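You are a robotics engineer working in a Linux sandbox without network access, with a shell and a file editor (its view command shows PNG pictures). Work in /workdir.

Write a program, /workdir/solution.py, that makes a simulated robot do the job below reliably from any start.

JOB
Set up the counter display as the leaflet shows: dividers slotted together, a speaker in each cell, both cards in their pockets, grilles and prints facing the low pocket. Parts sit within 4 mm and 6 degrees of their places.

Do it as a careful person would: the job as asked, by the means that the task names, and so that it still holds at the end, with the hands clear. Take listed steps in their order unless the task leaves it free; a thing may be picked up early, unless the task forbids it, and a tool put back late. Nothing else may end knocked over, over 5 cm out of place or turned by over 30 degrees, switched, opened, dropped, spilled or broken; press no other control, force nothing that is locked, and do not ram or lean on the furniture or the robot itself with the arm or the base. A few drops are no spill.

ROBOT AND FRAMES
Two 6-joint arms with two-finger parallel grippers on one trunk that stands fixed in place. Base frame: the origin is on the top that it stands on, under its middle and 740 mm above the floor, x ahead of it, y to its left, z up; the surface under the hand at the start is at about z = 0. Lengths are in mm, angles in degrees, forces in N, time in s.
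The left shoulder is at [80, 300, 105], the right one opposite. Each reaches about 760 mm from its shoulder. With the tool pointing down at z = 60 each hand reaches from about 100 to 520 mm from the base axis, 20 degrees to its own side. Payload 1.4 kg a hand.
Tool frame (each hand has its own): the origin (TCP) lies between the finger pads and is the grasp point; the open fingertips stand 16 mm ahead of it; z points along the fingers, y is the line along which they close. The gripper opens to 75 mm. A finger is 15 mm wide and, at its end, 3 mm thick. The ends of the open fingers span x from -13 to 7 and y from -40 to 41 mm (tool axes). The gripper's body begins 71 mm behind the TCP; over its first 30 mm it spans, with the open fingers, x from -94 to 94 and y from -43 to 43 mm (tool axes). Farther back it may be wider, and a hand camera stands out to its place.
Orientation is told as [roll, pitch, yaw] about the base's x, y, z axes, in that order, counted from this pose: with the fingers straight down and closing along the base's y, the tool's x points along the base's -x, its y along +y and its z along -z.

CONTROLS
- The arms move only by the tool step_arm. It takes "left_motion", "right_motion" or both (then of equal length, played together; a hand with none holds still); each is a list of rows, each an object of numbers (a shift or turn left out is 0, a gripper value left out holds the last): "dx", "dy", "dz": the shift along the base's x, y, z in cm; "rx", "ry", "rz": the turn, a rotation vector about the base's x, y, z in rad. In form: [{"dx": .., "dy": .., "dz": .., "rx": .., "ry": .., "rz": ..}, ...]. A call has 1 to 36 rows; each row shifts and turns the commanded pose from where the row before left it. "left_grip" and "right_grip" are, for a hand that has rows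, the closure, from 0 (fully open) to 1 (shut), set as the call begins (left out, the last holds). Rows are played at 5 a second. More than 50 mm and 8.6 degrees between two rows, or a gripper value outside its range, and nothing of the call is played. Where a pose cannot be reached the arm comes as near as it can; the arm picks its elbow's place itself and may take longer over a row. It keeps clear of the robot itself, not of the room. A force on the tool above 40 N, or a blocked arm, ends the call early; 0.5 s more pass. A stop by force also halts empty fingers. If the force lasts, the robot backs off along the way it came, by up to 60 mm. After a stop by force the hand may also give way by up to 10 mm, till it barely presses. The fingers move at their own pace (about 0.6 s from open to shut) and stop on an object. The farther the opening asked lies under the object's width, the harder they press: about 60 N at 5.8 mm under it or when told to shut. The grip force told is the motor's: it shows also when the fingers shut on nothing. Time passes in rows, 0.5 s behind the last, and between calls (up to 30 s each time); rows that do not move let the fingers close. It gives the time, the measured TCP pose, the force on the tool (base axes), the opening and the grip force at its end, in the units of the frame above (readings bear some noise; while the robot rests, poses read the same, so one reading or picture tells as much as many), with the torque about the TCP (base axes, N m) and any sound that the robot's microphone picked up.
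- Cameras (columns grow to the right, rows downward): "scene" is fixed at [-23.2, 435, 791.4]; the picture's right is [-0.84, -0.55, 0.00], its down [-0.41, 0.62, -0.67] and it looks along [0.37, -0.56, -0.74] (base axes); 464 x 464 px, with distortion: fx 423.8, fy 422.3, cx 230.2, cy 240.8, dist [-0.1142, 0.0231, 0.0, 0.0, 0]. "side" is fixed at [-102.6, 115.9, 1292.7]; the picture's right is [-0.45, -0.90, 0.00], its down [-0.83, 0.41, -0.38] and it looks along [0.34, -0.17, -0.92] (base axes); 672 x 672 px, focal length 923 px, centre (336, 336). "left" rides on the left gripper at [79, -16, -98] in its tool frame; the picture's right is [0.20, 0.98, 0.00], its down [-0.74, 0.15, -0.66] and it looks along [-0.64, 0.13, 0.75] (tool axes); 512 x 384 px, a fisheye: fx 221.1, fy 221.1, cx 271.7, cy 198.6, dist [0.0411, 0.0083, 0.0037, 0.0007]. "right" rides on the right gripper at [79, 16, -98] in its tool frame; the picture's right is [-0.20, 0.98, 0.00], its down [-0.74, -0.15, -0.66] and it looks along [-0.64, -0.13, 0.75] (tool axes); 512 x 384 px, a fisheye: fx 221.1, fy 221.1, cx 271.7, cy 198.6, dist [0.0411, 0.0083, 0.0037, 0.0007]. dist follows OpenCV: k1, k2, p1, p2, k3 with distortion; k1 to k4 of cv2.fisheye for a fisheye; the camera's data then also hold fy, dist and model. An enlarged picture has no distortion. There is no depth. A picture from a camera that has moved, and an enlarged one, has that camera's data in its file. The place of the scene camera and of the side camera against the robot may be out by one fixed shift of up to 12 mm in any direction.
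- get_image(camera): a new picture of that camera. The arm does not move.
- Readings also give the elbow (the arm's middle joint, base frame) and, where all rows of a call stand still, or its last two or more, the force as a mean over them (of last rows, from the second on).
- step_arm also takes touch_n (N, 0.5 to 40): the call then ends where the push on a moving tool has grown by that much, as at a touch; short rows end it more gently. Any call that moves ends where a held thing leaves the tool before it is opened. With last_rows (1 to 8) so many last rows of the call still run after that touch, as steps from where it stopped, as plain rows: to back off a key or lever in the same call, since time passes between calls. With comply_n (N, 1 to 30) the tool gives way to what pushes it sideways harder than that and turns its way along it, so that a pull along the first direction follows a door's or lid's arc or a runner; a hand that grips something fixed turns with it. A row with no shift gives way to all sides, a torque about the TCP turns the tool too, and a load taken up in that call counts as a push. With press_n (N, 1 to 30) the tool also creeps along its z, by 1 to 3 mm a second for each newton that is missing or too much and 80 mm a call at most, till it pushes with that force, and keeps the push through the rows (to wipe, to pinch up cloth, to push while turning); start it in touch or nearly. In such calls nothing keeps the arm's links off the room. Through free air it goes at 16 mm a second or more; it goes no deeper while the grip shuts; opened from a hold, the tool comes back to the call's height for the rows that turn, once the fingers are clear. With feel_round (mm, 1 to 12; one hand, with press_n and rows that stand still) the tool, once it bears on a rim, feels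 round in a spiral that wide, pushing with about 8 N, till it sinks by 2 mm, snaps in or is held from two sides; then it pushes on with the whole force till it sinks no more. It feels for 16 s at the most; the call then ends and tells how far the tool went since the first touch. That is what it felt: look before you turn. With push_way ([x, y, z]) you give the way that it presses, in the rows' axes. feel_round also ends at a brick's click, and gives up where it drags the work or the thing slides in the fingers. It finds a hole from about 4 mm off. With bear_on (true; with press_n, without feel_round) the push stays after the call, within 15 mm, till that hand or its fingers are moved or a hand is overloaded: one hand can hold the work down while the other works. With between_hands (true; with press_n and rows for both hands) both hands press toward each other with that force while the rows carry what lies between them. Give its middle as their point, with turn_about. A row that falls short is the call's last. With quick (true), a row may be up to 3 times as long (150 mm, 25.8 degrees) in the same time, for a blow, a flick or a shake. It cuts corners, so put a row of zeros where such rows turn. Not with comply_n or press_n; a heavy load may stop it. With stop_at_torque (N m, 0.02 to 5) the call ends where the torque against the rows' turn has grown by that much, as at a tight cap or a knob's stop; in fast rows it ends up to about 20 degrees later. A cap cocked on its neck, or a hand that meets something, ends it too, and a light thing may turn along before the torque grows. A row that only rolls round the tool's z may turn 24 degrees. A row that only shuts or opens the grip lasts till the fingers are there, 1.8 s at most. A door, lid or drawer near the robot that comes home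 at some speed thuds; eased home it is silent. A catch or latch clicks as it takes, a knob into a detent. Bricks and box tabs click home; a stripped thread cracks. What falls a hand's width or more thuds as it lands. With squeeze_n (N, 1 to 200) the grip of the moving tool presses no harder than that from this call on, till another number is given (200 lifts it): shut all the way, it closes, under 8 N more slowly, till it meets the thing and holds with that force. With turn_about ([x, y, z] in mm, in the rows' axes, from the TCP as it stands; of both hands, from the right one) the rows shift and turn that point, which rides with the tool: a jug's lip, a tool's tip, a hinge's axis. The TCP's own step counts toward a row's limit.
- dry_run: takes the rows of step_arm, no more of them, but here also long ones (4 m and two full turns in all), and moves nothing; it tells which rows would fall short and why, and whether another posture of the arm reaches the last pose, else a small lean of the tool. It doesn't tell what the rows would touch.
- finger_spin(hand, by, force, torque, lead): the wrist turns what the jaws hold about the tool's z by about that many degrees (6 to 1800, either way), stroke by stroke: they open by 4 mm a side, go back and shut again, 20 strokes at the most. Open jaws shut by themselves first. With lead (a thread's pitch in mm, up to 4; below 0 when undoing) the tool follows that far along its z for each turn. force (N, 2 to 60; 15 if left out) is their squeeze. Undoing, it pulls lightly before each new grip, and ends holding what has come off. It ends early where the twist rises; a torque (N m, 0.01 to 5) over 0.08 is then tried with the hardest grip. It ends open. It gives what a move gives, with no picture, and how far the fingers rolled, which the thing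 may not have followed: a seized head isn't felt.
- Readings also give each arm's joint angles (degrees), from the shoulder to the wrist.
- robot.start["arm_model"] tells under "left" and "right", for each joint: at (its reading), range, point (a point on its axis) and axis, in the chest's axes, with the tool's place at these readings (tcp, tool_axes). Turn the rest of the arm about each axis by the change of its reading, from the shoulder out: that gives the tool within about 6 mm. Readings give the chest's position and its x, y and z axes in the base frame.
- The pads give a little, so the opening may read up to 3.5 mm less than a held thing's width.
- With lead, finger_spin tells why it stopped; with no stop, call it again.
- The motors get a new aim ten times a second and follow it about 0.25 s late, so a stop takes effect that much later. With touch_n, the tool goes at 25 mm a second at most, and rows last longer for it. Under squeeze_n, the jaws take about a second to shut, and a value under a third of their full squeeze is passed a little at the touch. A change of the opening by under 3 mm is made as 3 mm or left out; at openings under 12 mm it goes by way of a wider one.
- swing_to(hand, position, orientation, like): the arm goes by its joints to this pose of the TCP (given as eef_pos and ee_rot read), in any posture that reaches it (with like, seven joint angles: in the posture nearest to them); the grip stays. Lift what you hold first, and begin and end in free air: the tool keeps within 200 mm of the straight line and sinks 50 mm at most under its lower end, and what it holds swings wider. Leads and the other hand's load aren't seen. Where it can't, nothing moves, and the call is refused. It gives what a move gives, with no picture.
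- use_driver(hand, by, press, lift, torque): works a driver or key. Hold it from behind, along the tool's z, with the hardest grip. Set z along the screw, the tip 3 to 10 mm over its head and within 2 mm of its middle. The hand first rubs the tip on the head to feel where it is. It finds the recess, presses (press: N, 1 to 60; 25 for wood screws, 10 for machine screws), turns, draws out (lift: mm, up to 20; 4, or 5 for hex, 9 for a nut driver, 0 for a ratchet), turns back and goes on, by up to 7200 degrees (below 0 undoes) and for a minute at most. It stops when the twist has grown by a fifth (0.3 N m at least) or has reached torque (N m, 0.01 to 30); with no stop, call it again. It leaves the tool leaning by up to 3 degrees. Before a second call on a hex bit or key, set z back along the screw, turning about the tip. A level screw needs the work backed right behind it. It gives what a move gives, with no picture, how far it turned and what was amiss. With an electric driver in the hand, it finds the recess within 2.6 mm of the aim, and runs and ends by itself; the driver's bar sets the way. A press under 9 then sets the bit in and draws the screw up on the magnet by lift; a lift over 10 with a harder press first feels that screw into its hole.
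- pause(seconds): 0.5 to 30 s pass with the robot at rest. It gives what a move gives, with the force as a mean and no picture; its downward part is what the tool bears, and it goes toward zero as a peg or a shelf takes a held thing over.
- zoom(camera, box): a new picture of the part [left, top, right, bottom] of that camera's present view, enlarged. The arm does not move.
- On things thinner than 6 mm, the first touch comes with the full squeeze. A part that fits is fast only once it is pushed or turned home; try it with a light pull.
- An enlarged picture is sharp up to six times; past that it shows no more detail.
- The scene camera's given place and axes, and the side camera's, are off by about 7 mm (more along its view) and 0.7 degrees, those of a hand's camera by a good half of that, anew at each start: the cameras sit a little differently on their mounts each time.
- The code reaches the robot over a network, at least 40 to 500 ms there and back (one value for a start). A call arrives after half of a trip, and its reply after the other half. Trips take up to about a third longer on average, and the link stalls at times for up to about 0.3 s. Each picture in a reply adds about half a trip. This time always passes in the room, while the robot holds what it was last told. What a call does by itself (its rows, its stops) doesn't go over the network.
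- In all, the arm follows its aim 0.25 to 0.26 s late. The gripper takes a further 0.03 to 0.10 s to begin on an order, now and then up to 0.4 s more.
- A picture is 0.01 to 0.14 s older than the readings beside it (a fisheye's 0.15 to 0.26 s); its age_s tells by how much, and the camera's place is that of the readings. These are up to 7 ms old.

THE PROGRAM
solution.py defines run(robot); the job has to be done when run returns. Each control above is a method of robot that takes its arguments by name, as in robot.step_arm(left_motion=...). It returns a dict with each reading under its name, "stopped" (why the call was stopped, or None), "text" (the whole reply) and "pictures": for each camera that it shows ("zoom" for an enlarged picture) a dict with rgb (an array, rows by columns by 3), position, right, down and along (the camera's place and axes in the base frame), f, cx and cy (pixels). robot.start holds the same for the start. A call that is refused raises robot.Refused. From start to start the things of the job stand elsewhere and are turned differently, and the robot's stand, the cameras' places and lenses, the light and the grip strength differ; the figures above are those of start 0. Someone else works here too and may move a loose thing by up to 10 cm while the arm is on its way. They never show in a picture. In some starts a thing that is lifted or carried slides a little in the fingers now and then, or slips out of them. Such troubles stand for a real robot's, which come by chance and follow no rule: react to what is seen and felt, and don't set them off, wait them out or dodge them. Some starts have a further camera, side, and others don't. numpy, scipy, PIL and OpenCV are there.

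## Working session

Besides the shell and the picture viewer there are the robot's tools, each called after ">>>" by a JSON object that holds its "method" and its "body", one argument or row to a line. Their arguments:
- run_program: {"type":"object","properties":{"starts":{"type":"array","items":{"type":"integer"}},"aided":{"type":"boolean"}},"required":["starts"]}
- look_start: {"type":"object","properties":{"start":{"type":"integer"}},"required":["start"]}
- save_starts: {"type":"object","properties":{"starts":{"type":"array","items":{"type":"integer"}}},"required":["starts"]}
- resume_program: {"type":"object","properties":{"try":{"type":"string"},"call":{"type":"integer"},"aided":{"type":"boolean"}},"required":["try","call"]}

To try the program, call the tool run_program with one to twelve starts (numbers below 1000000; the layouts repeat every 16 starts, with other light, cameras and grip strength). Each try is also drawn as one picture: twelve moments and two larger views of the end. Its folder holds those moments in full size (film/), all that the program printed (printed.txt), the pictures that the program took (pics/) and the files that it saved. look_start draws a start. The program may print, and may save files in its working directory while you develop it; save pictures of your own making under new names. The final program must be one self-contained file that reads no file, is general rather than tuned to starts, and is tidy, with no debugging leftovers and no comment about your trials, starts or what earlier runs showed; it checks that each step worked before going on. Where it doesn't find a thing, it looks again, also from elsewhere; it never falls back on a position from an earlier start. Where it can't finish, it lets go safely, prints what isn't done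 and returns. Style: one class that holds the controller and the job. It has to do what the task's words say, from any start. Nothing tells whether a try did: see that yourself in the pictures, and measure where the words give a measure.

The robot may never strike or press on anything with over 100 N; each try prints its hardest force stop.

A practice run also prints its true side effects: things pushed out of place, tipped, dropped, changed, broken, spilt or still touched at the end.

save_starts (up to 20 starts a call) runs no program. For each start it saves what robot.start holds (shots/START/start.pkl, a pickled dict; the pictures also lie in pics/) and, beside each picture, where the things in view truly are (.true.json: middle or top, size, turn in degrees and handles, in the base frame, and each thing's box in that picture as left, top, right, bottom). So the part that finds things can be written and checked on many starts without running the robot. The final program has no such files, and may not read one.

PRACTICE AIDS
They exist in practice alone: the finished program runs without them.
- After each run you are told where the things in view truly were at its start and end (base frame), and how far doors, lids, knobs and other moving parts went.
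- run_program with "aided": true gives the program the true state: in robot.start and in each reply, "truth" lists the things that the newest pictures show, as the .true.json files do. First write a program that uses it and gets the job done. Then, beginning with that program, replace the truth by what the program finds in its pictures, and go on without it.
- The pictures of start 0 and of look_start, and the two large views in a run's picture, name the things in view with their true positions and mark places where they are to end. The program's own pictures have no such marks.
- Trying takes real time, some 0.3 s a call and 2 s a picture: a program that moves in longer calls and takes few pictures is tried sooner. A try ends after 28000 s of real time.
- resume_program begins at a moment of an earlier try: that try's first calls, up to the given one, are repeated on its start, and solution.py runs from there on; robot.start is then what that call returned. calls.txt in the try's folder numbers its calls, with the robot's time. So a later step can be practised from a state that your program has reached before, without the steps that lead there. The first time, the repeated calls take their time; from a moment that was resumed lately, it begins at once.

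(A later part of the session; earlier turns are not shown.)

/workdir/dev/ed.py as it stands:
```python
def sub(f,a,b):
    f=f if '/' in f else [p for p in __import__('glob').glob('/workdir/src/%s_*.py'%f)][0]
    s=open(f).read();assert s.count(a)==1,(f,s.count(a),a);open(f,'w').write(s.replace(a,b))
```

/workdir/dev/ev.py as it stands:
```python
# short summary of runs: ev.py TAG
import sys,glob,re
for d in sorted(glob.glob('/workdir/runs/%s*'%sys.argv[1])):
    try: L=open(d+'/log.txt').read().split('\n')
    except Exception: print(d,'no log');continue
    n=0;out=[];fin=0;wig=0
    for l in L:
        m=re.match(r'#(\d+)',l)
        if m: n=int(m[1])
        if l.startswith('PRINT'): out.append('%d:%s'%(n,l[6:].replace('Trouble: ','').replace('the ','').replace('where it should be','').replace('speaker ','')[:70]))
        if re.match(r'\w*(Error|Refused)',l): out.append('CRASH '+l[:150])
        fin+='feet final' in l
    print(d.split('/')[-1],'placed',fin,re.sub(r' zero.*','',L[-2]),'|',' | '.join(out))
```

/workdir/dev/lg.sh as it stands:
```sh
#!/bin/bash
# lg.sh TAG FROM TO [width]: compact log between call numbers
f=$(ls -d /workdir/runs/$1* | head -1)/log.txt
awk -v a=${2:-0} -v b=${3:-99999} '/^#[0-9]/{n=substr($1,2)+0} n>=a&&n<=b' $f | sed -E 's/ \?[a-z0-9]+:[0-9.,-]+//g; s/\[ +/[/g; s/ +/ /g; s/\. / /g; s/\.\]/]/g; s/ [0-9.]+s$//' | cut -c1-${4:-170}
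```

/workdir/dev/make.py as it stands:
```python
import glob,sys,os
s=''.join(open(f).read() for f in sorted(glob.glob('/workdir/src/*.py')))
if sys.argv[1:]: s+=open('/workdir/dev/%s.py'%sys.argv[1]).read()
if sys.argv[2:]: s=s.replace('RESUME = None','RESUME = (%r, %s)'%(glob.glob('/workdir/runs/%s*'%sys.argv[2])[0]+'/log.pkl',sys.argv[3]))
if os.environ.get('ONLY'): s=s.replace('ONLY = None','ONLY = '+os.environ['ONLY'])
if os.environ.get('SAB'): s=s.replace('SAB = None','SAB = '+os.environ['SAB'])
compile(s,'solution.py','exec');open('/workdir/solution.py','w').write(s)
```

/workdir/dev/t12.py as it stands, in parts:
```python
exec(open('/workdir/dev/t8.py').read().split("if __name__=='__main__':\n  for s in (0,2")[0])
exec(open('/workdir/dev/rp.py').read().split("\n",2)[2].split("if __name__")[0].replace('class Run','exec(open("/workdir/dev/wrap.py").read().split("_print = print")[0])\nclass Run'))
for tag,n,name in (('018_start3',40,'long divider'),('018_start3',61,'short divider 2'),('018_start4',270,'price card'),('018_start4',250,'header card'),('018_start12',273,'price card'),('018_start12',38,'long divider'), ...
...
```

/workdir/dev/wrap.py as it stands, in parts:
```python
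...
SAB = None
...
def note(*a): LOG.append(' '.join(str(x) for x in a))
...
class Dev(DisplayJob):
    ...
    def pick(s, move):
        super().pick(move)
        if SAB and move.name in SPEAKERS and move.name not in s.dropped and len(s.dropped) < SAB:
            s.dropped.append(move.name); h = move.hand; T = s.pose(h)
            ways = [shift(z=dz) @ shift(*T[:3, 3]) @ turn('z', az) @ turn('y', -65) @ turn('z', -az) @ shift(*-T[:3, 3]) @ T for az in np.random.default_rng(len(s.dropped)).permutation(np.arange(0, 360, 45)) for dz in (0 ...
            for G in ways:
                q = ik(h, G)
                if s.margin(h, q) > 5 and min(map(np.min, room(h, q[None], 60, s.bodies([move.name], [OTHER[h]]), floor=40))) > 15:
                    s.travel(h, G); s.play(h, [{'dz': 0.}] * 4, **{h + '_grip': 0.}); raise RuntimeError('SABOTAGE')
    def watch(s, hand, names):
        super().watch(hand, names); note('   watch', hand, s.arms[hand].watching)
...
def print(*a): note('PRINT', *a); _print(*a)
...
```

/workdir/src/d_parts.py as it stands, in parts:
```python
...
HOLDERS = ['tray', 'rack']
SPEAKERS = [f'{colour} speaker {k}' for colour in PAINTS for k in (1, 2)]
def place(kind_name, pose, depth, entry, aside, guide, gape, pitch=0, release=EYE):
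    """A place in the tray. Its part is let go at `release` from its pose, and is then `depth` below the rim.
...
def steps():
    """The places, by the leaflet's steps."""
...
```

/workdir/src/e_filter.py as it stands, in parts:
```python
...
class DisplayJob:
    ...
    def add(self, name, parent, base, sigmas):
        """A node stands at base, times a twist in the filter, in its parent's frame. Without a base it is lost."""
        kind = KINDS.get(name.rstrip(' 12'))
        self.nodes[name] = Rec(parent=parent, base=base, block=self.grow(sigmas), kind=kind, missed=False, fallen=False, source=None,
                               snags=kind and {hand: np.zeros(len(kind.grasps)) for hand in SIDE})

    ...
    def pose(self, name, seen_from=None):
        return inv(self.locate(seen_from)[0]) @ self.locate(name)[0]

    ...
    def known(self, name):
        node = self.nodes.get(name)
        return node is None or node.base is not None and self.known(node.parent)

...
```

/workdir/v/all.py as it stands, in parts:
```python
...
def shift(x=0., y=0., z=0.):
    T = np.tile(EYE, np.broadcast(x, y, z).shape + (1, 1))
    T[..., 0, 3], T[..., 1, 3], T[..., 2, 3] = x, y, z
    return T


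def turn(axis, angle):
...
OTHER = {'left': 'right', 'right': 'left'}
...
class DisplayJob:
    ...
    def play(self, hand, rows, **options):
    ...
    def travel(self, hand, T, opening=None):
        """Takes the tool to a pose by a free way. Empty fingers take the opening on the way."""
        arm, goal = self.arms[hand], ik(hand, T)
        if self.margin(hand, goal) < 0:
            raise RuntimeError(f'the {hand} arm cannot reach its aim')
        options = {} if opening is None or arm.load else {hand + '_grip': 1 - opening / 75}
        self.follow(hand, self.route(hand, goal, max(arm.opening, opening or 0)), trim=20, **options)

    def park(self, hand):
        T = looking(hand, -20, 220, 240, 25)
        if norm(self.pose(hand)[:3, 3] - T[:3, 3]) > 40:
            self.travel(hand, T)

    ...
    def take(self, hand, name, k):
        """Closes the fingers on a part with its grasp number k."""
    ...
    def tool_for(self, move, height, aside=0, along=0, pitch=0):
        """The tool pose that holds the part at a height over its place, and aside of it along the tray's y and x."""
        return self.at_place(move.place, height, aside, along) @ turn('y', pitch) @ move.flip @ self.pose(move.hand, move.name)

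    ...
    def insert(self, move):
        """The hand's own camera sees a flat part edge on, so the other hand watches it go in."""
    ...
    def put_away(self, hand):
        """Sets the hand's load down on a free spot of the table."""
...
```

```bash
cd /workdir && export OMP_NUM_THREADS=1 && python3 - <<'E'
import sys; sys.path.insert(0,'dev')
from ed import sub
sub('h','''            self.put_away(hand)
        self.take(hand, name, costs[hand].argmin())''','''            self.put_away(hand)
            return True
        self.take(hand, name, costs[hand].argmin())''')
sub('h',"return [name for name in self.things[2:] if self.known(name) and name not in placed]","return [name for name in self.things if self.known(name) and name not in placed + HOLDERS]")
import pickle,glob,numpy as np
for f in sorted(glob.glob('runs/0*/log.pkl')):
    try: L=pickle.load(open(f,'rb'))
    except Exception as e: continue
    last={}
    for c in L['calls']:
        if c[1]!='step_arm': continue
        a,r=c[2],c[3]
        for h in('left','right'):
            if a.get(h+'_grip')==1 and r[h+'_grip_width']>1 : last[h]=(r['clock'],np.array(r[h+'_eef_pos']),r[h+'_grip_width'],c[0])
        if r['stopped'] and 'left the tool' in r['stopped']:
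            h='left' if 'left hand' in r['stopped'] else 'right'
            if h in last: print(f.split('/')[1],c[0],'grip call',last[h][3],'dt %.1f'%(r['clock']-last[h][0]),'moved',(np.array(r[h+'_eef_pos'])-last[h][1]).round(),'w',last[h][2],'->',r[h+'_grip_width'],r['stopped'][:18],len(a[h+'_motion']))
E
```

```text
Traceback (most recent call last):
  File "<stdin>", line 13, in <module>
TypeError: tuple indices must be integers or slices, not str
```

```bash
cd /workdir && export OMP_NUM_THREADS=1 && cat > dev/slips.py <<'E'
import pickle,glob,numpy as np,sys
for f in sorted(glob.glob('runs/%s*/log.pkl'%sys.argv[1])):
    try: L=pickle.load(open(f,'rb'));L['calls']
    except Exception as e: continue
    last={}
    for c in L['calls']:
        if c[1]!='step_arm': continue
        a,r=c[2],c[3]
        for h in('left','right'):
            if a.get(h+'_grip')==1 and r[h+'_grip_width']>1 : last[h]=(r['clock'],np.array(r[h+'_eef_pos']),r[h+'_grip_width'],c[0])
        if r['stopped'] and 'left the tool' in r['stopped']:
            h='left' if 'left hand' in r['stopped'] else 'right'
            if h in last: print(f.split('/')[1],c[0],'grip call',last[h][3],'dt %.1f'%(r['clock']-last[h][0]),'moved',(np.array(r[h+'_eef_pos'])-last[h][1]).round(),'w',last[h][2],'->',r[h+'_grip_width'],r['stopped'][:18],len(a[h+'_motion']))
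E
python3 dev/slips.py 0; grep -c "" /dev/null; ls runs | wc -l
```

```text
020_start5 171 grip call 170 dt 1.8 moved [ 0.  1. 39.] w 53.4 -> 0.0 stopped in row 6 ( 9
021_start5 171 grip call 170 dt 1.4 moved [ 1. -0. 39.] w 53.6 -> 13.3 stopped in row 5 ( 9
024_start25 574 grip call 573 dt 2.4 moved [-0.  0. 37.] w 65.5 -> 0.0 stopped in row 5 ( 9
024_start28 171 grip call 170 dt 2.8 moved [ 1.  0. 68.] w 53.7 -> 0.0 stopped in row 8 ( 9
027_start34 283 grip call 282 dt 2.3 moved [-1.  0. 49.] w 53.5 -> 0.0 stopped in row 6 ( 9
027_start34 296 grip call 293 dt 6.9 moved [-71. -49.  88.] w 65.5 -> 0.0 stopped in row 9 ( 19
027_start39 238 grip call 233 dt 9.1 moved [-285.  -78.   35.] w 65.4 -> 20.1 stopped in row 7 ( 7
027_start39 291 grip call 290 dt 2.0 moved [-1.  0. 41.] w 65.4 -> 0.0 stopped in row 5 ( 11
030_start101 124 grip call 123 dt 1.4 moved [ 1.  1. 41.] w 53.5 -> 0.0 stopped in row 5 ( 9
0
78
```

```bash
cd /workdir && export OMP_NUM_THREADS=1 && python3 - <<'E'
import sys; sys.path.insert(0,'dev')
from ed import sub
sub('/workdir/dev/wrap.py',"if SAB and move.name in SPEAKERS","if SAB and SAB > 0 and move.name in SPEAKERS")
sub('/workdir/dev/wrap.py',"    def watch(s, hand, names):",'''    done = set()
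    def insert(s, move):
        n = sum(bool(p.part) for p in s.steps[2] + s.steps[3])
        if SAB and SAB < 0 and move.name in SPEAKERS and n not in s.done:
            s.done.add(n); rng = np.random.default_rng(int(abs(s.pose('tray')[0, 3] * 100)))
            if n == 3:
                node = s.nodes['tray']; node.base = shift(*rng.uniform(-50, 50, 2)) @ node.base @ turn('z', 12); note('PRINT FAKE SHIFT')
            if n in (1, 4):
                h = move.hand; s.park(OTHER[h]); s.travel(h, s.tool_for(move, move.place.entry, *rng.uniform(-25, 25, 2)))
                s.play(h, [{'dz': 0.}] * 4, **{h + '_grip': 0.}); raise RuntimeError('SABOTAGE')
        super().insert(move)
    def watch(s, hand, names):''')
E
SAB=-1 ONLY='[0,1,2,3]' python3 dev/make.py wrap
```

```text
(no output)
```

>>> {"method": "run_program", "body": {
  "starts": [113,116,119,125]
}}

```text
start 113: the program ran to its end; ended at 552 s after 338 calls; force stops 0; side effects: none; picture: runs/031_start113/film.png
truly, at the start (base frame, mm): blue display tray middle [247.0, -152.0, 21.0], turned 168.0 degrees; long divider middle [365.0, -356.0, 21.0], turned -180.0 degrees; short divider middle [436.0, -292.0, 21.0], turned -180.0 degrees; short divider middle [294.0, -292.0, 21.0], turned -180.0 degrees; small red speaker middle [446.0, -208.0, 34.0], turned -95.0 degrees; small red speaker middle [191.0, 97.0, 34.0], turned 48.0 degrees; small yellow speaker middle [452.0, 4.0, 34.0], turned 25.0 degrees; small yellow speaker middle [237.0, -3.0, 34.0], turned -59.0 degrees; small blue speaker middle [329.0, 33.0, 34.0], turned -101.0 degrees; small blue speaker middle [344.0, 171.0, 34.0], turned -167.0 degrees; header card middle [365.0, -388.0, 74.0],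 turned -180.0 degrees; price card middle [300.0, -324.0, 24.0], turned -180.0 degrees; red wireless module middle [305.0, -468.0, 5.0], turned -90.0 degrees; circuit board middle [375.0, -495.0, 22.0], turned -93.0 degrees; battery pack middle [245.0, -500.0, 8.0], turned -86.0 degrees; white battery clip middle [305.0, -535.0, 7.0], turned -90.0 degrees
truly, at the end (base frame, mm): blue display tray middle [245.0, -158.0, 21.0], turned 168.0 degrees; long divider middle [245.0, -158.0, 19.0], turned 168.0 degrees; short divider middle [210.0, -151.0, 19.0], turned -102.0 degrees; short divider middle [280.0, -166.0, 19.0], turned -103.0 degrees; small red speaker middle [309.0, -204.0, 38.0], turned 168.0 degrees; small red speaker middle [321.0, -143.0, 38.0], turned 168.0 degrees; small yellow speaker middle [252.0, -128.0, 38.0], turned 168.0 degrees; small yellow speaker middle [238.0, -188.0, 38.0], turned 168.0 degrees; small blue speaker middle [169.0, -173.0, 38.0], turned 168.0 degrees; small blue speaker middle [181.0, -113.0, 38.0], turned 168.0 degrees; header card middle [252.0, -388.0, 74.0], turned 180.0 degrees; price card middle [300.0, -324.0, 24.0], turned -180.0 degrees; red wireless module middle [305.0, -468.0, 5.0], turned -90.0 degrees; battery pack middle [245.0, -500.0, 8.0], turned -86.0 degrees; white battery clip middle [305.0, -535.0, 7.0], turned -90.0 degrees; circuit board middle [375.0, -495.0, 22.0], turned -93.0 degrees
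Trouble: SABOTAGE.
Trouble: the tray has moved.
Trouble: SABOTAGE.
The display is set up.

start 116: the program ran to its end; ended at 891 s after 319 calls; force stops 0; side effects: none; picture: runs/031_start116/film.png
truly, at the start (base frame, mm): blue display tray middle [255.0, -149.0, 21.0], turned -155.0 degrees; long divider middle [365.0, -356.0, 21.0], turned -180.0 degrees; short divider middle [436.0, -292.0, 21.0], turned -180.0 degrees; short divider middle [294.0, -292.0, 21.0], turned -180.0 degrees; small red speaker middle [465.0, -217.0, 34.0], turned -99.0 degrees; small red speaker middle [191.0, 90.0, 34.0], turned -76.0 degrees; small yellow speaker middle [456.0, 11.0, 34.0], turned 112.0 degrees; small yellow speaker middle [440.0, 117.0, 34.0], turned -5.0 degrees; small blue speaker middle [431.0, -91.0, 34.0], turned -92.0 degrees; small blue speaker middle [472.0, 211.0, 34.0], turned -145.0 degrees; header card middle [365.0, -388.0, 74.0], turned -180.0 degrees; price card middle [300.0, -324.0, 24.0], turned -180.0 degrees; circuit board middle [375.0, -495.0, 22.0], turned -93.0 degrees; leaflet middle [629.0, -130.0, 133.0], turned -90.0 degrees; black baffle middle [405.0, -665.0, 9.0], turned -90.0 degrees; long grey shell middle [290.0, -700.0, 28.0], turned -90.0 degrees
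truly, at the end (base frame, mm): blue display tray middle [209.0, -186.0, 21.0], turned -157.0 degrees; long divider middle [209.0, -186.0, 19.0], turned -157.0 degrees; short divider middle [177.0, -200.0, 22.0], turned 115.0 degrees; short divider middle [242.0, -172.0, 19.0], turned -67.0 degrees; small red speaker middle [465.0, -217.0, 34.0], turned -99.0 degrees; small red speaker middle [287.0, -185.0, 38.0], turned -157.0 degrees; small yellow speaker middle [456.0, 11.0, 34.0], turned 112.0 degrees; small yellow speaker middle [440.0, 117.0, 34.0], turned -5.0 degrees; small blue speaker middle [148.0, -242.0, 56.0], turned -67.0 degrees; small blue speaker middle [171.0, -23.0, 34.0], turned 149.0 degrees; header card middle [252.0, -388.0, 74.0], turned -180.0 degrees; price card middle [300.0, -324.0, 24.0], turned -180.0 degrees; red wireless module middle [305.0, -468.0, 5.0], turned -90.0 degrees; battery pack middle [245.0, -500.0, 8.0], turned -86.0 degrees; white battery clip middle [305.0, -535.0, 7.0], turned -90.0 degrees; circuit board middle [375.0, -495.0, 22.0], turned -93.0 degrees
Trouble: SABOTAGE.
Trouble: the tray is not seen where it should be.
Trouble: the right hand met something on its way to the short divider 1.
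Trouble: the short divider 2 has moved.
Trouble: the right hand met something on its way to the short divider 1.
Trouble: the right hand met something on its way to the short divider 1.
Trouble: the right hand met something on its way to the short divider 1.
Trouble: there is no way to bring in the blue speaker.
Trouble: there is no way to bring in the blue speaker.
Trouble: there is no way to bring in the blue speaker.
Trouble: there is no way to bring in the blue speaker.
Trouble: there is no way to bring in the blue speaker.
Trouble: there is no way to bring in the blue speaker.
Trouble: there is no way to bring in the blue speaker.
Trouble: there is no way to bring in the blue speaker.
Trouble: there is no way to bring in the blue speaker.
Not in place: yellow speaker, blue speaker, red speaker, yellow speaker, blue speaker.

start 119: the program ran to its end; ended at 1681 s after 693 calls; force stops 0; side effects: none; picture: runs/031_start119/film.png
truly, at the start (base frame, mm): blue display tray middle [250.0, -104.0, 21.0], turned -28.0 degrees; long divider middle [365.0, -356.0, 21.0], turned -180.0 degrees; short divider middle [436.0, -292.0, 21.0], turned -180.0 degrees; short divider middle [294.0, -292.0, 21.0], turned -180.0 degrees; small red speaker middle [439.0, -206.0, 34.0], turned -66.0 degrees; small red speaker middle [384.0, 205.0, 34.0], turned -103.0 degrees; small yellow speaker middle [454.0, -4.0, 34.0], turned -73.0 degrees; small yellow speaker middle [394.0, 94.0, 34.0], turned -112.0 degrees; small blue speaker middle [476.0, -106.0, 34.0], turned -51.0 degrees; small blue speaker middle [514.0, 182.0, 34.0], turned -99.0 degrees; header card middle [365.0, -388.0, 74.0], turned -180.0 degrees; price card middle [300.0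, -324.0, 24.0], turned -180.0 degrees; circuit board middle [375.0, -495.0, 22.0], turned -93.0 degrees; leaflet middle [629.0, -130.0, 133.0], turned -90.0 degrees; black baffle middle [405.0, -665.0, 9.0], turned -90.0 degrees; long grey shell middle [290.0, -700.0, 28.0], turned -90.0 degrees
truly, at the end (base frame, mm): blue display tray middle [234.0, -77.0, 21.0], turned -34.0 degrees; long divider middle [234.0, -76.0, 19.0], turned 146.0 degrees; short divider middle [263.0, -96.0, 19.0], turned -126.0 degrees; short divider middle [204.0, -56.0, 19.0], turned -126.0 degrees; small red speaker middle [191.0, -11.0, 38.0], turned -34.0 degrees; small red speaker middle [158.0, -60.0, 38.0], turned -34.0 degrees; small yellow speaker middle [250.0, -51.0, 38.0], turned -36.0 degrees; small yellow speaker middle [215.0, -100.0, 54.0], turned -35.0 degrees; small blue speaker middle [312.0, -92.0, 38.0], turned -34.0 degrees; small blue speaker middle [276.0, -142.0, 38.0], turned -34.0 degrees; header card middle [257.0, -388.0, 74.0], turned 180.0 degrees; price card middle [300.0, -324.0, 24.0], turned -180.0 degrees; red wireless module middle [305.0, -468.0, 5.0], turned -90.0 degrees; battery pack middle [245.0, -500.0, 8.0], turned -86.0 degrees; white battery clip middle [305.0, -535.0, 7.0], turned -90.0 degrees; circuit board middle [375.0, -495.0, 22.0], turned -93.0 degrees
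Trouble: SABOTAGE.
Trouble: the red speaker 2 has moved.
Trouble: the tray has moved.
Trouble: SABOTAGE.
Trouble: the left arm was stopped: stopped in row 7 (left hand): the held thing left the tool; the commanded pose is now the measured one.
Trouble: the blue speaker 2 does not go in.
Trouble: the blue speaker 2 does not go in.
Trouble: the blue speaker 2 does not go in.
Trouble: the yellow speaker 1 is not seen where it should be.
Trouble: the yellow speaker 1 is not seen where it should be.
Trouble: there is no way to bring in the yellow speaker.
Trouble: there is no way to bring in the yellow speaker.
Trouble: there is no way to bring in the yellow speaker.
Trouble: there is no way to bring in the yellow speaker.
Trouble: there is no way to bring in the yellow speaker.
Trouble: there is no way to bring in the yellow speaker.
Not in place: yellow speaker.

start 125: the program ran to its end; ended at 611 s after 344 calls; force stops 0; side effects: none; picture: runs/031_start125/film.png
truly, at the start (base frame, mm): blue display tray middle [218.0, -105.0, 21.0], turned -50.0 degrees; long divider middle [365.0, -356.0, 21.0], turned -180.0 degrees; short divider middle [436.0, -292.0, 21.0], turned -180.0 degrees; short divider middle [294.0, -292.0, 21.0], turned -180.0 degrees; small red speaker middle [425.0, -177.0, 34.0], turned -168.0 degrees; small red speaker middle [180.0, 81.0, 34.0], turned -104.0 degrees; small yellow speaker middle [407.0, 174.0, 34.0], turned 24.0 degrees; small yellow speaker middle [413.0, 27.0, 34.0], turned 164.0 degrees; small blue speaker middle [400.0, -78.0, 34.0], turned -10.0 degrees; small blue speaker middle [508.0, 183.0, 34.0], turned 153.0 degrees; header card middle [365.0, -388.0, 74.0], turned -180.0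 degrees; price card middle [300.0, -324.0, 24.0], turned -180.0 degrees; leaflet middle [621.0, -140.0, 133.0], turned -92.0 degrees; battery pack middle [245.0, -500.0, 8.0], turned -86.0 degrees; white battery clip middle [305.0, -535.0, 7.0], turned -90.0 degrees; torn driver middle [180.0, 580.0, 13.0], turned -90.0 degrees
truly, at the end (base frame, mm): blue display tray middle [226.0, -103.0, 21.0], turned -49.0 degrees; long divider middle [226.0, -103.0, 19.0], turned 131.0 degrees; short divider middle [249.0, -130.0, 19.0], turned -138.0 degrees; short divider middle [203.0, -76.0, 19.0], turned -138.0 degrees; small red speaker middle [157.0, -69.0, 38.0], turned -49.0 degrees; small red speaker middle [202.0, -28.0, 38.0], turned -49.0 degrees; small yellow speaker middle [249.0, -82.0, 38.0], turned -50.0 degrees; small yellow speaker middle [203.0, -123.0, 38.0], turned -49.0 degrees; small blue speaker middle [297.0, -138.0, 38.0], turned -49.0 degrees; small blue speaker middle [249.0, -178.0, 38.0], turned -49.0 degrees; header card middle [252.0, -388.0, 74.0], turned -180.0 degrees; price card middle [300.0, -324.0, 24.0], turned -180.0 degrees; red wireless module middle [305.0, -468.0, 5.0], turned -90.0 degrees; battery pack middle [245.0, -500.0, 8.0], turned -86.0 degrees; white battery clip middle [305.0, -535.0, 7.0], turned -90.0 degrees; circuit board middle [375.0, -495.0, 22.0], turned -93.0 degrees
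Trouble: SABOTAGE.
Trouble: the tray has moved.
Trouble: SABOTAGE.
The display is set up.
```

```bash
cd /workdir && python3 dev/ev.py 031 | cut -c1-500; n=$(grep -B3 -m1 SABOTAGE runs/031_start116/log.txt | grep -o '^#[0-9]*' | tail -1 | tr -d '#'); dev/lg.sh 031_start116 $n $((n+62)) 190
```

```text
031_start113 placed 9 end: calls 338 clock 552.0 real 590 | 151:SABOTAGE. | 238:FAKE SHIFT | 240:tray has moved. | 267:SABOTAGE. | 338:The display is set up.
031_start116 placed 4 end: calls 319 clock 890.6 real 1042 | 159:SABOTAGE. | 185:tray is not seen . | 225:right hand met something on its way to short divider 1. | 236:short divider 2 has moved. | 247:right hand met something on its way to short divider 1. | 258:right hand met something on its way to short divider 1. | 269:right hand met something on its way to short divider 1. | 285:there is no way to bring in blue speaker. | 289:there is no way to bring in blue speaker. | 293:there is no way t
031_start119 placed 8 end: calls 693 clock 1681.2 real 2191 | 148:SABOTAGE. | 207:red 2 has moved. | 215:FAKE SHIFT | 220:tray has moved. | 259:SABOTAGE. | 275:left arm was stopped: stopped in row 7 (left hand): held thing left to | 403:blue 2 does not go in. | 509:blue 2 does not go in. | 603:blue 2 does not go in. | 650:yellow 1 is not seen . | 663:yellow 1 is not seen . | 671:there is no way to bring in yellow speaker. | 675:there is no way to bring in yellow speaker. | 679:there is no way to
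031_start125 placed 9 end: calls 344 clock 611.1 real 649 | 149:SABOTAGE. | 213:FAKE SHIFT | 226:tray has moved. | 250:SABOTAGE. | 344:The display is set up.
#159 r to [219 -219 133] miss [0.7 0.1 0.3] 0.4 F [2 2 1] 
PRINT Trouble: SABOTAGE.
#160 RECOVER
#161 r grip 0 -> 0.0 33.7
#162 r grip 70.0 -> 70.0 0.1
#163 r to [203 -94 235] miss [0.1 0.9 0.3] 0.3 F [-0 -2 -3] 
#164 look right tra:94.7,94.7/448 lon:77.8,84.8/138(17) !sho1:50.4,57.4,56.4/122 sho2:92.9,96.9/133 red1:88.9,91.9/198(22) red2:96.9,96.9/98 yel1:97.9/136 yel2:89.9,91.9/185 !blu1:22.-5/187 
#165 r to [294 -216 235] miss [-1.1 -0.5 -0.3] 0.4 F [1 -0 -0] 
#166 look right tra:89.6,89.6/338(28) rac:90.9,89.9/434 hea:99.9/245 pri:98.9/203 lon:88.8,91.8/58(17) !sho1:41.2,49.2,31.3/92 sho2:97.9/117 red1:88.9,89.9/184 red2:100.9/100 yel1:99.9/175 y
#167 r to [303 -366 238] miss [1 -0.9 3.5] 0.5 F [-0 1 -0] 
#168 look right tra:100.9/103(19) rac:94.9,94.9/363(12) hea:99.7/398 pri:100.8/181 red1:87.9,88.9/195 !blu1:0.-15/37 +blu1:60.-13,60.-12,49.-12,40.-13,32.-13,74.-13,70.-13,61.-13,61.-13,73.-
#169 r to [401 -36 148] miss [0.1 3.1 2.1] 1.0 F [-3 -5 -2] 
 watch right ['blue speaker 1']
#170 look right !blu1:19.3,18.3/226
 watch left None
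#171 look left
#171 STAGE
plan yellow speaker 1 ('4.6', 'right', 241, 'direct')
plan yellow speaker 2 None
plan blue speaker 1 None
plan blue speaker 2 ('2.8', 'left', 228, 'direct')
#172 r to [269 -376 239] miss [1.8 -0.8 -0.8] 0.6 F [2 0 3] 
#173 l to [449 243 113] miss [0.8 0.9 0.2] 0.3 F [-6 2 -2] 
#174 look left yel2:88.9,87.9/167 blu2:94.9,94.9/199
#175 l to [456 231 78] miss [-0.5 0.7 -0.5] 0.2 F [0 1 2] 
#176 look left blu2:90.9,90.9/182
#177 l to [461 225 55] miss [-0.2 1.3 -0.7] 0.3 F [-0 1 2] 
#178 l grip 0 -> 65.5 52.1
#179 l to [460 226 125] miss [-1.3 2.5 -5 ] 1.1 F [-6 0 -5] 
#180 look left blu2:94.9,95.9/205
#180 STAGE
plan blue speaker 2 ('1.8', 'left', 256, 'direct')
#181 l to [203 -197 144] miss [8.4 2.1 -1.7] 2.1 F [0 4 -1] 
#182 look left !tra:28.6,29.5/233 lon:55.7,44.8,67.9/109(71) !sho1:36.8,37.8,38.9/108 !sho2:27.6,33.6,50.8/86 !red2:31.-4,31.-4,28.-4/118 blu2:37.1,37.5,72.9/161(821)
#183 r to [239 -390 119] miss [-0.8 -0.2 -1.1] 0.4 F [1 0 1] 
 watch right ['blue speaker 2', 'tray']
#184 look right !tra:49.3,49.3/525 !lon:7.1,8.1,9.2/107 !red2:9.-7,9.-7,8.-3/96 blu2:71.9,63.9,64.9/170(18)
#185 look left !tra:26.6,52.7/286 lon:63.9,65.9,70.9/229 !sho1:42.9,50.9,58.9/90 !sho2:16.6,25.7,38.6/96 !red2:24.-6,25.-6,19.-6/84 blu2:76.9,77.9,77.9/148
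PRINT Trouble: the tray is not seen where it should be.
#185 RECOVER
#186 l grip 0 -> 65.1 49.3
#187 l to [201 -193 146] miss [0.5 2.9 -3.2] 0.8 F [1 7 -4] 
#188 l to [259 370 246] miss [-7.5 -4.7 3.3] 0.7 F [1 -1 2] 
#189 r to [203 -95 233] miss [-0.2 1 -0.8] 0.2 F [-3 -3 -4] 
#190 look right !tra:43.6,44.6/466 lon:82.9,82.9/124(14) sho1:26.9,38.9,64.9/129(44) !sho2:10.5,29.5,53.5/117 !red2:4.-8,6.-7,7.-6/92 red1:76.9,76.9/180(22) yel1:89.9,98.9/140(29) yel2:91.9,
#191 r to [403 -210 222] miss [-0.2 -1.3 -1.2] 0.4 F [-3 0 -2] 
 watch right ['blue speaker 1']
#192 look right !blu1:40.6,19.6/196
#192 STAGE
plan blue speaker 2 ('5.3', 'left', 256, 'direct')
#193 r to [267 -375 240] miss [-0.5 0 -0.5] 0.5 F [1 -1 4] 
#194 l to [205 -206 161] miss [3.6 -2 5 ] 0.5 F [0 4 -1] 
#195 look left !tra:27.5,29.5/243 lon:62.9,71.9,49.8/216(59) sho1:40.8,41.8,73.8/117(127) !sho2:16.6,16.6,17.7/86 !red2:21.-5,20.-5,16.-15/98 blu2:86.9,87.9/147
#196 l to [201 -212 155] miss [-0.3 -6.6 48.4] 7.0 F [-0 -4 12] 
#197 l to [202 -214 155] miss [0.6 -8.9 49.2] 5.4 F [0 -2 12] 
#198 l to [204 -219 153] miss [1.5 -11.2 47.5] 4.2 F [-0 0 12] 
#199 look left !tra:31.6,27.6/309 lon:68.9,71.8,66.9/197(17) sho1:31.9,73.9,71.9/141(56) !sho2:9.5,13.5/55 !red2:17.-6,21.-7,28.-4/66 blu2:56.8,84.9/167(294)
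 feet x 4.6 y 10.5 10.4 z 76.1..82.3
#200 l to [202 -212 153] miss [1.5 -11.1 47.1] 2.9 F [-0 1 14] 
#201 l to [203 -216 152] miss [1.9 -11.6 47.1] 2.4 F [-0 2 12] 
#202 look left !tra:50.6,47.6/305 lon:76.9,77.9,81.9/193 sho1:30.8,65.9,66.9/125(89) !sho2:23.5,10.5,7.6/26 !red2:23.-4,30.-4,27.-4/64 blu2:50.9,84.9/192(82)
 feet x 2.3 y 7.6 7.7 z 82.2..85.1
#203 l to [200 -213 154] miss [1 -10.1 50.1] 2.1 F [1 2 12] 
#204 l to [201 -216 153] miss [0.8 -10.7 49.6] 1.6 F [-1 1 13] 
#205 look left !tra:52.7,53.6/302 lon:76.9,75.9,74.9/169 sho1:25.8,64.9,67.9/114(40) !sho2:16.7/37 !red2:26.-2,22.-0,27.-2/47 blu2:78.9,81.9/159(55)
 feet x 2.9 y 7.4 7.2 z 83.4..86.2
#206 l to [204 -224 152] miss [3.7 -16.3 61.8] 4.5 F [-1 3 13] contact
 feet x 4.9 y 22.8 23.8 z 79.6..84.9
#208 l to [199 -206 152] miss [4.5 -20.8 61.3] 5.9 F [-1 -2 11] contact
#209 look left !tra:51.7,52.7/272 lon:78.9,81.9,81.9/143(14) sho1:30.8,64.8,66.8/111(36) !sho2:36.8/25 !red2:29.-3,21.-1,32.-2/70 blu2:61.8,89.9/177(219)
 feet x -1.7 y -3.0 -2.1 z 85.0..89.3
#210 r to [218 -378 177] miss [-0.5 0.9 0.7] 0.1 F [1 -1 3] 
 watch right ['blue speaker 2', 'tray']
#211 look right tra:70.5,70.5/475(15) !lon:14.2,15.2,17.3/81 !sho1:0.6,0.6,56.6/51 !sho2:0.2,0.2,9.2/25 !red2:0.-0,0.-2,6.-1/44 blu2:69.8,69.8,70.8/180(29)
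#212 look left !tra:52.7,53.7/279 lon:79.9,82.9,84.9/138 sho1:67.9,65.9,67.9/115(13) !sho2:21.6/43 !red2:24.-1,26.-1,44.3/76 blu2:93.9,89.9/133
#212 STAGE
#213 r to [268 -378 239] miss [2 -1.5 0.3] 0.3 F [-0 1 -2] 
#214 l to [170 14 115] miss [-5.7 23.2 -23.4] 12.1 F [1 -2 0] 
#215 look left !tra:54.9,55.8/119 !lon:51.9,55.9,46.9/53 sho1:61.9,29.9,34.8/59 sho2:65.8,69.8,51.6/60 !red2:16.2,12.3,39.5/62 blu2:93.9,93.9/106
#216 l to [173 -7 70] miss [-3.7 1.9 -1.3] 3.7 F [0 0 4] 
#217 l to [174 -13 67] miss [-2.9 -3.8 7.5] 1.6 F [-0 1 5] contact
#218 l grip 86.0 -> 74.9 0.0
#219 l to [194 21 108] miss [0.6 -0.9 0.9] 2.1 F [-2 -1 -1] 
#219 STAGE
#220 l to [264 374 241] miss [-2.4 -1.8 1.6] 1.0 F [0 -1 -2] 
#221 r to [247 -182 113] miss [-1.2 0.2 -1.1] 0.6 F [-0 -1 1] 
```

```bash
cd /workdir; wc -l src/*; ls runs | tail -20
```

```text
  148 src/a_geom.py
  227 src/b_shapes.py
  224 src/c_vision.py
  107 src/d_parts.py
  261 src/e_filter.py
  141 src/f_motion.py
  165 src/g_plan.py
  453 src/h_job.py
 1726 total
029_start1
029_start12
029_start14
029_start4
030_start100
030_start101
030_start102
030_start103
030_start104
030_start105
030_start106
030_start107
030_start108
030_start109
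030_start110
030_start111
031_start113
031_start116
031_start119
031_start125
```

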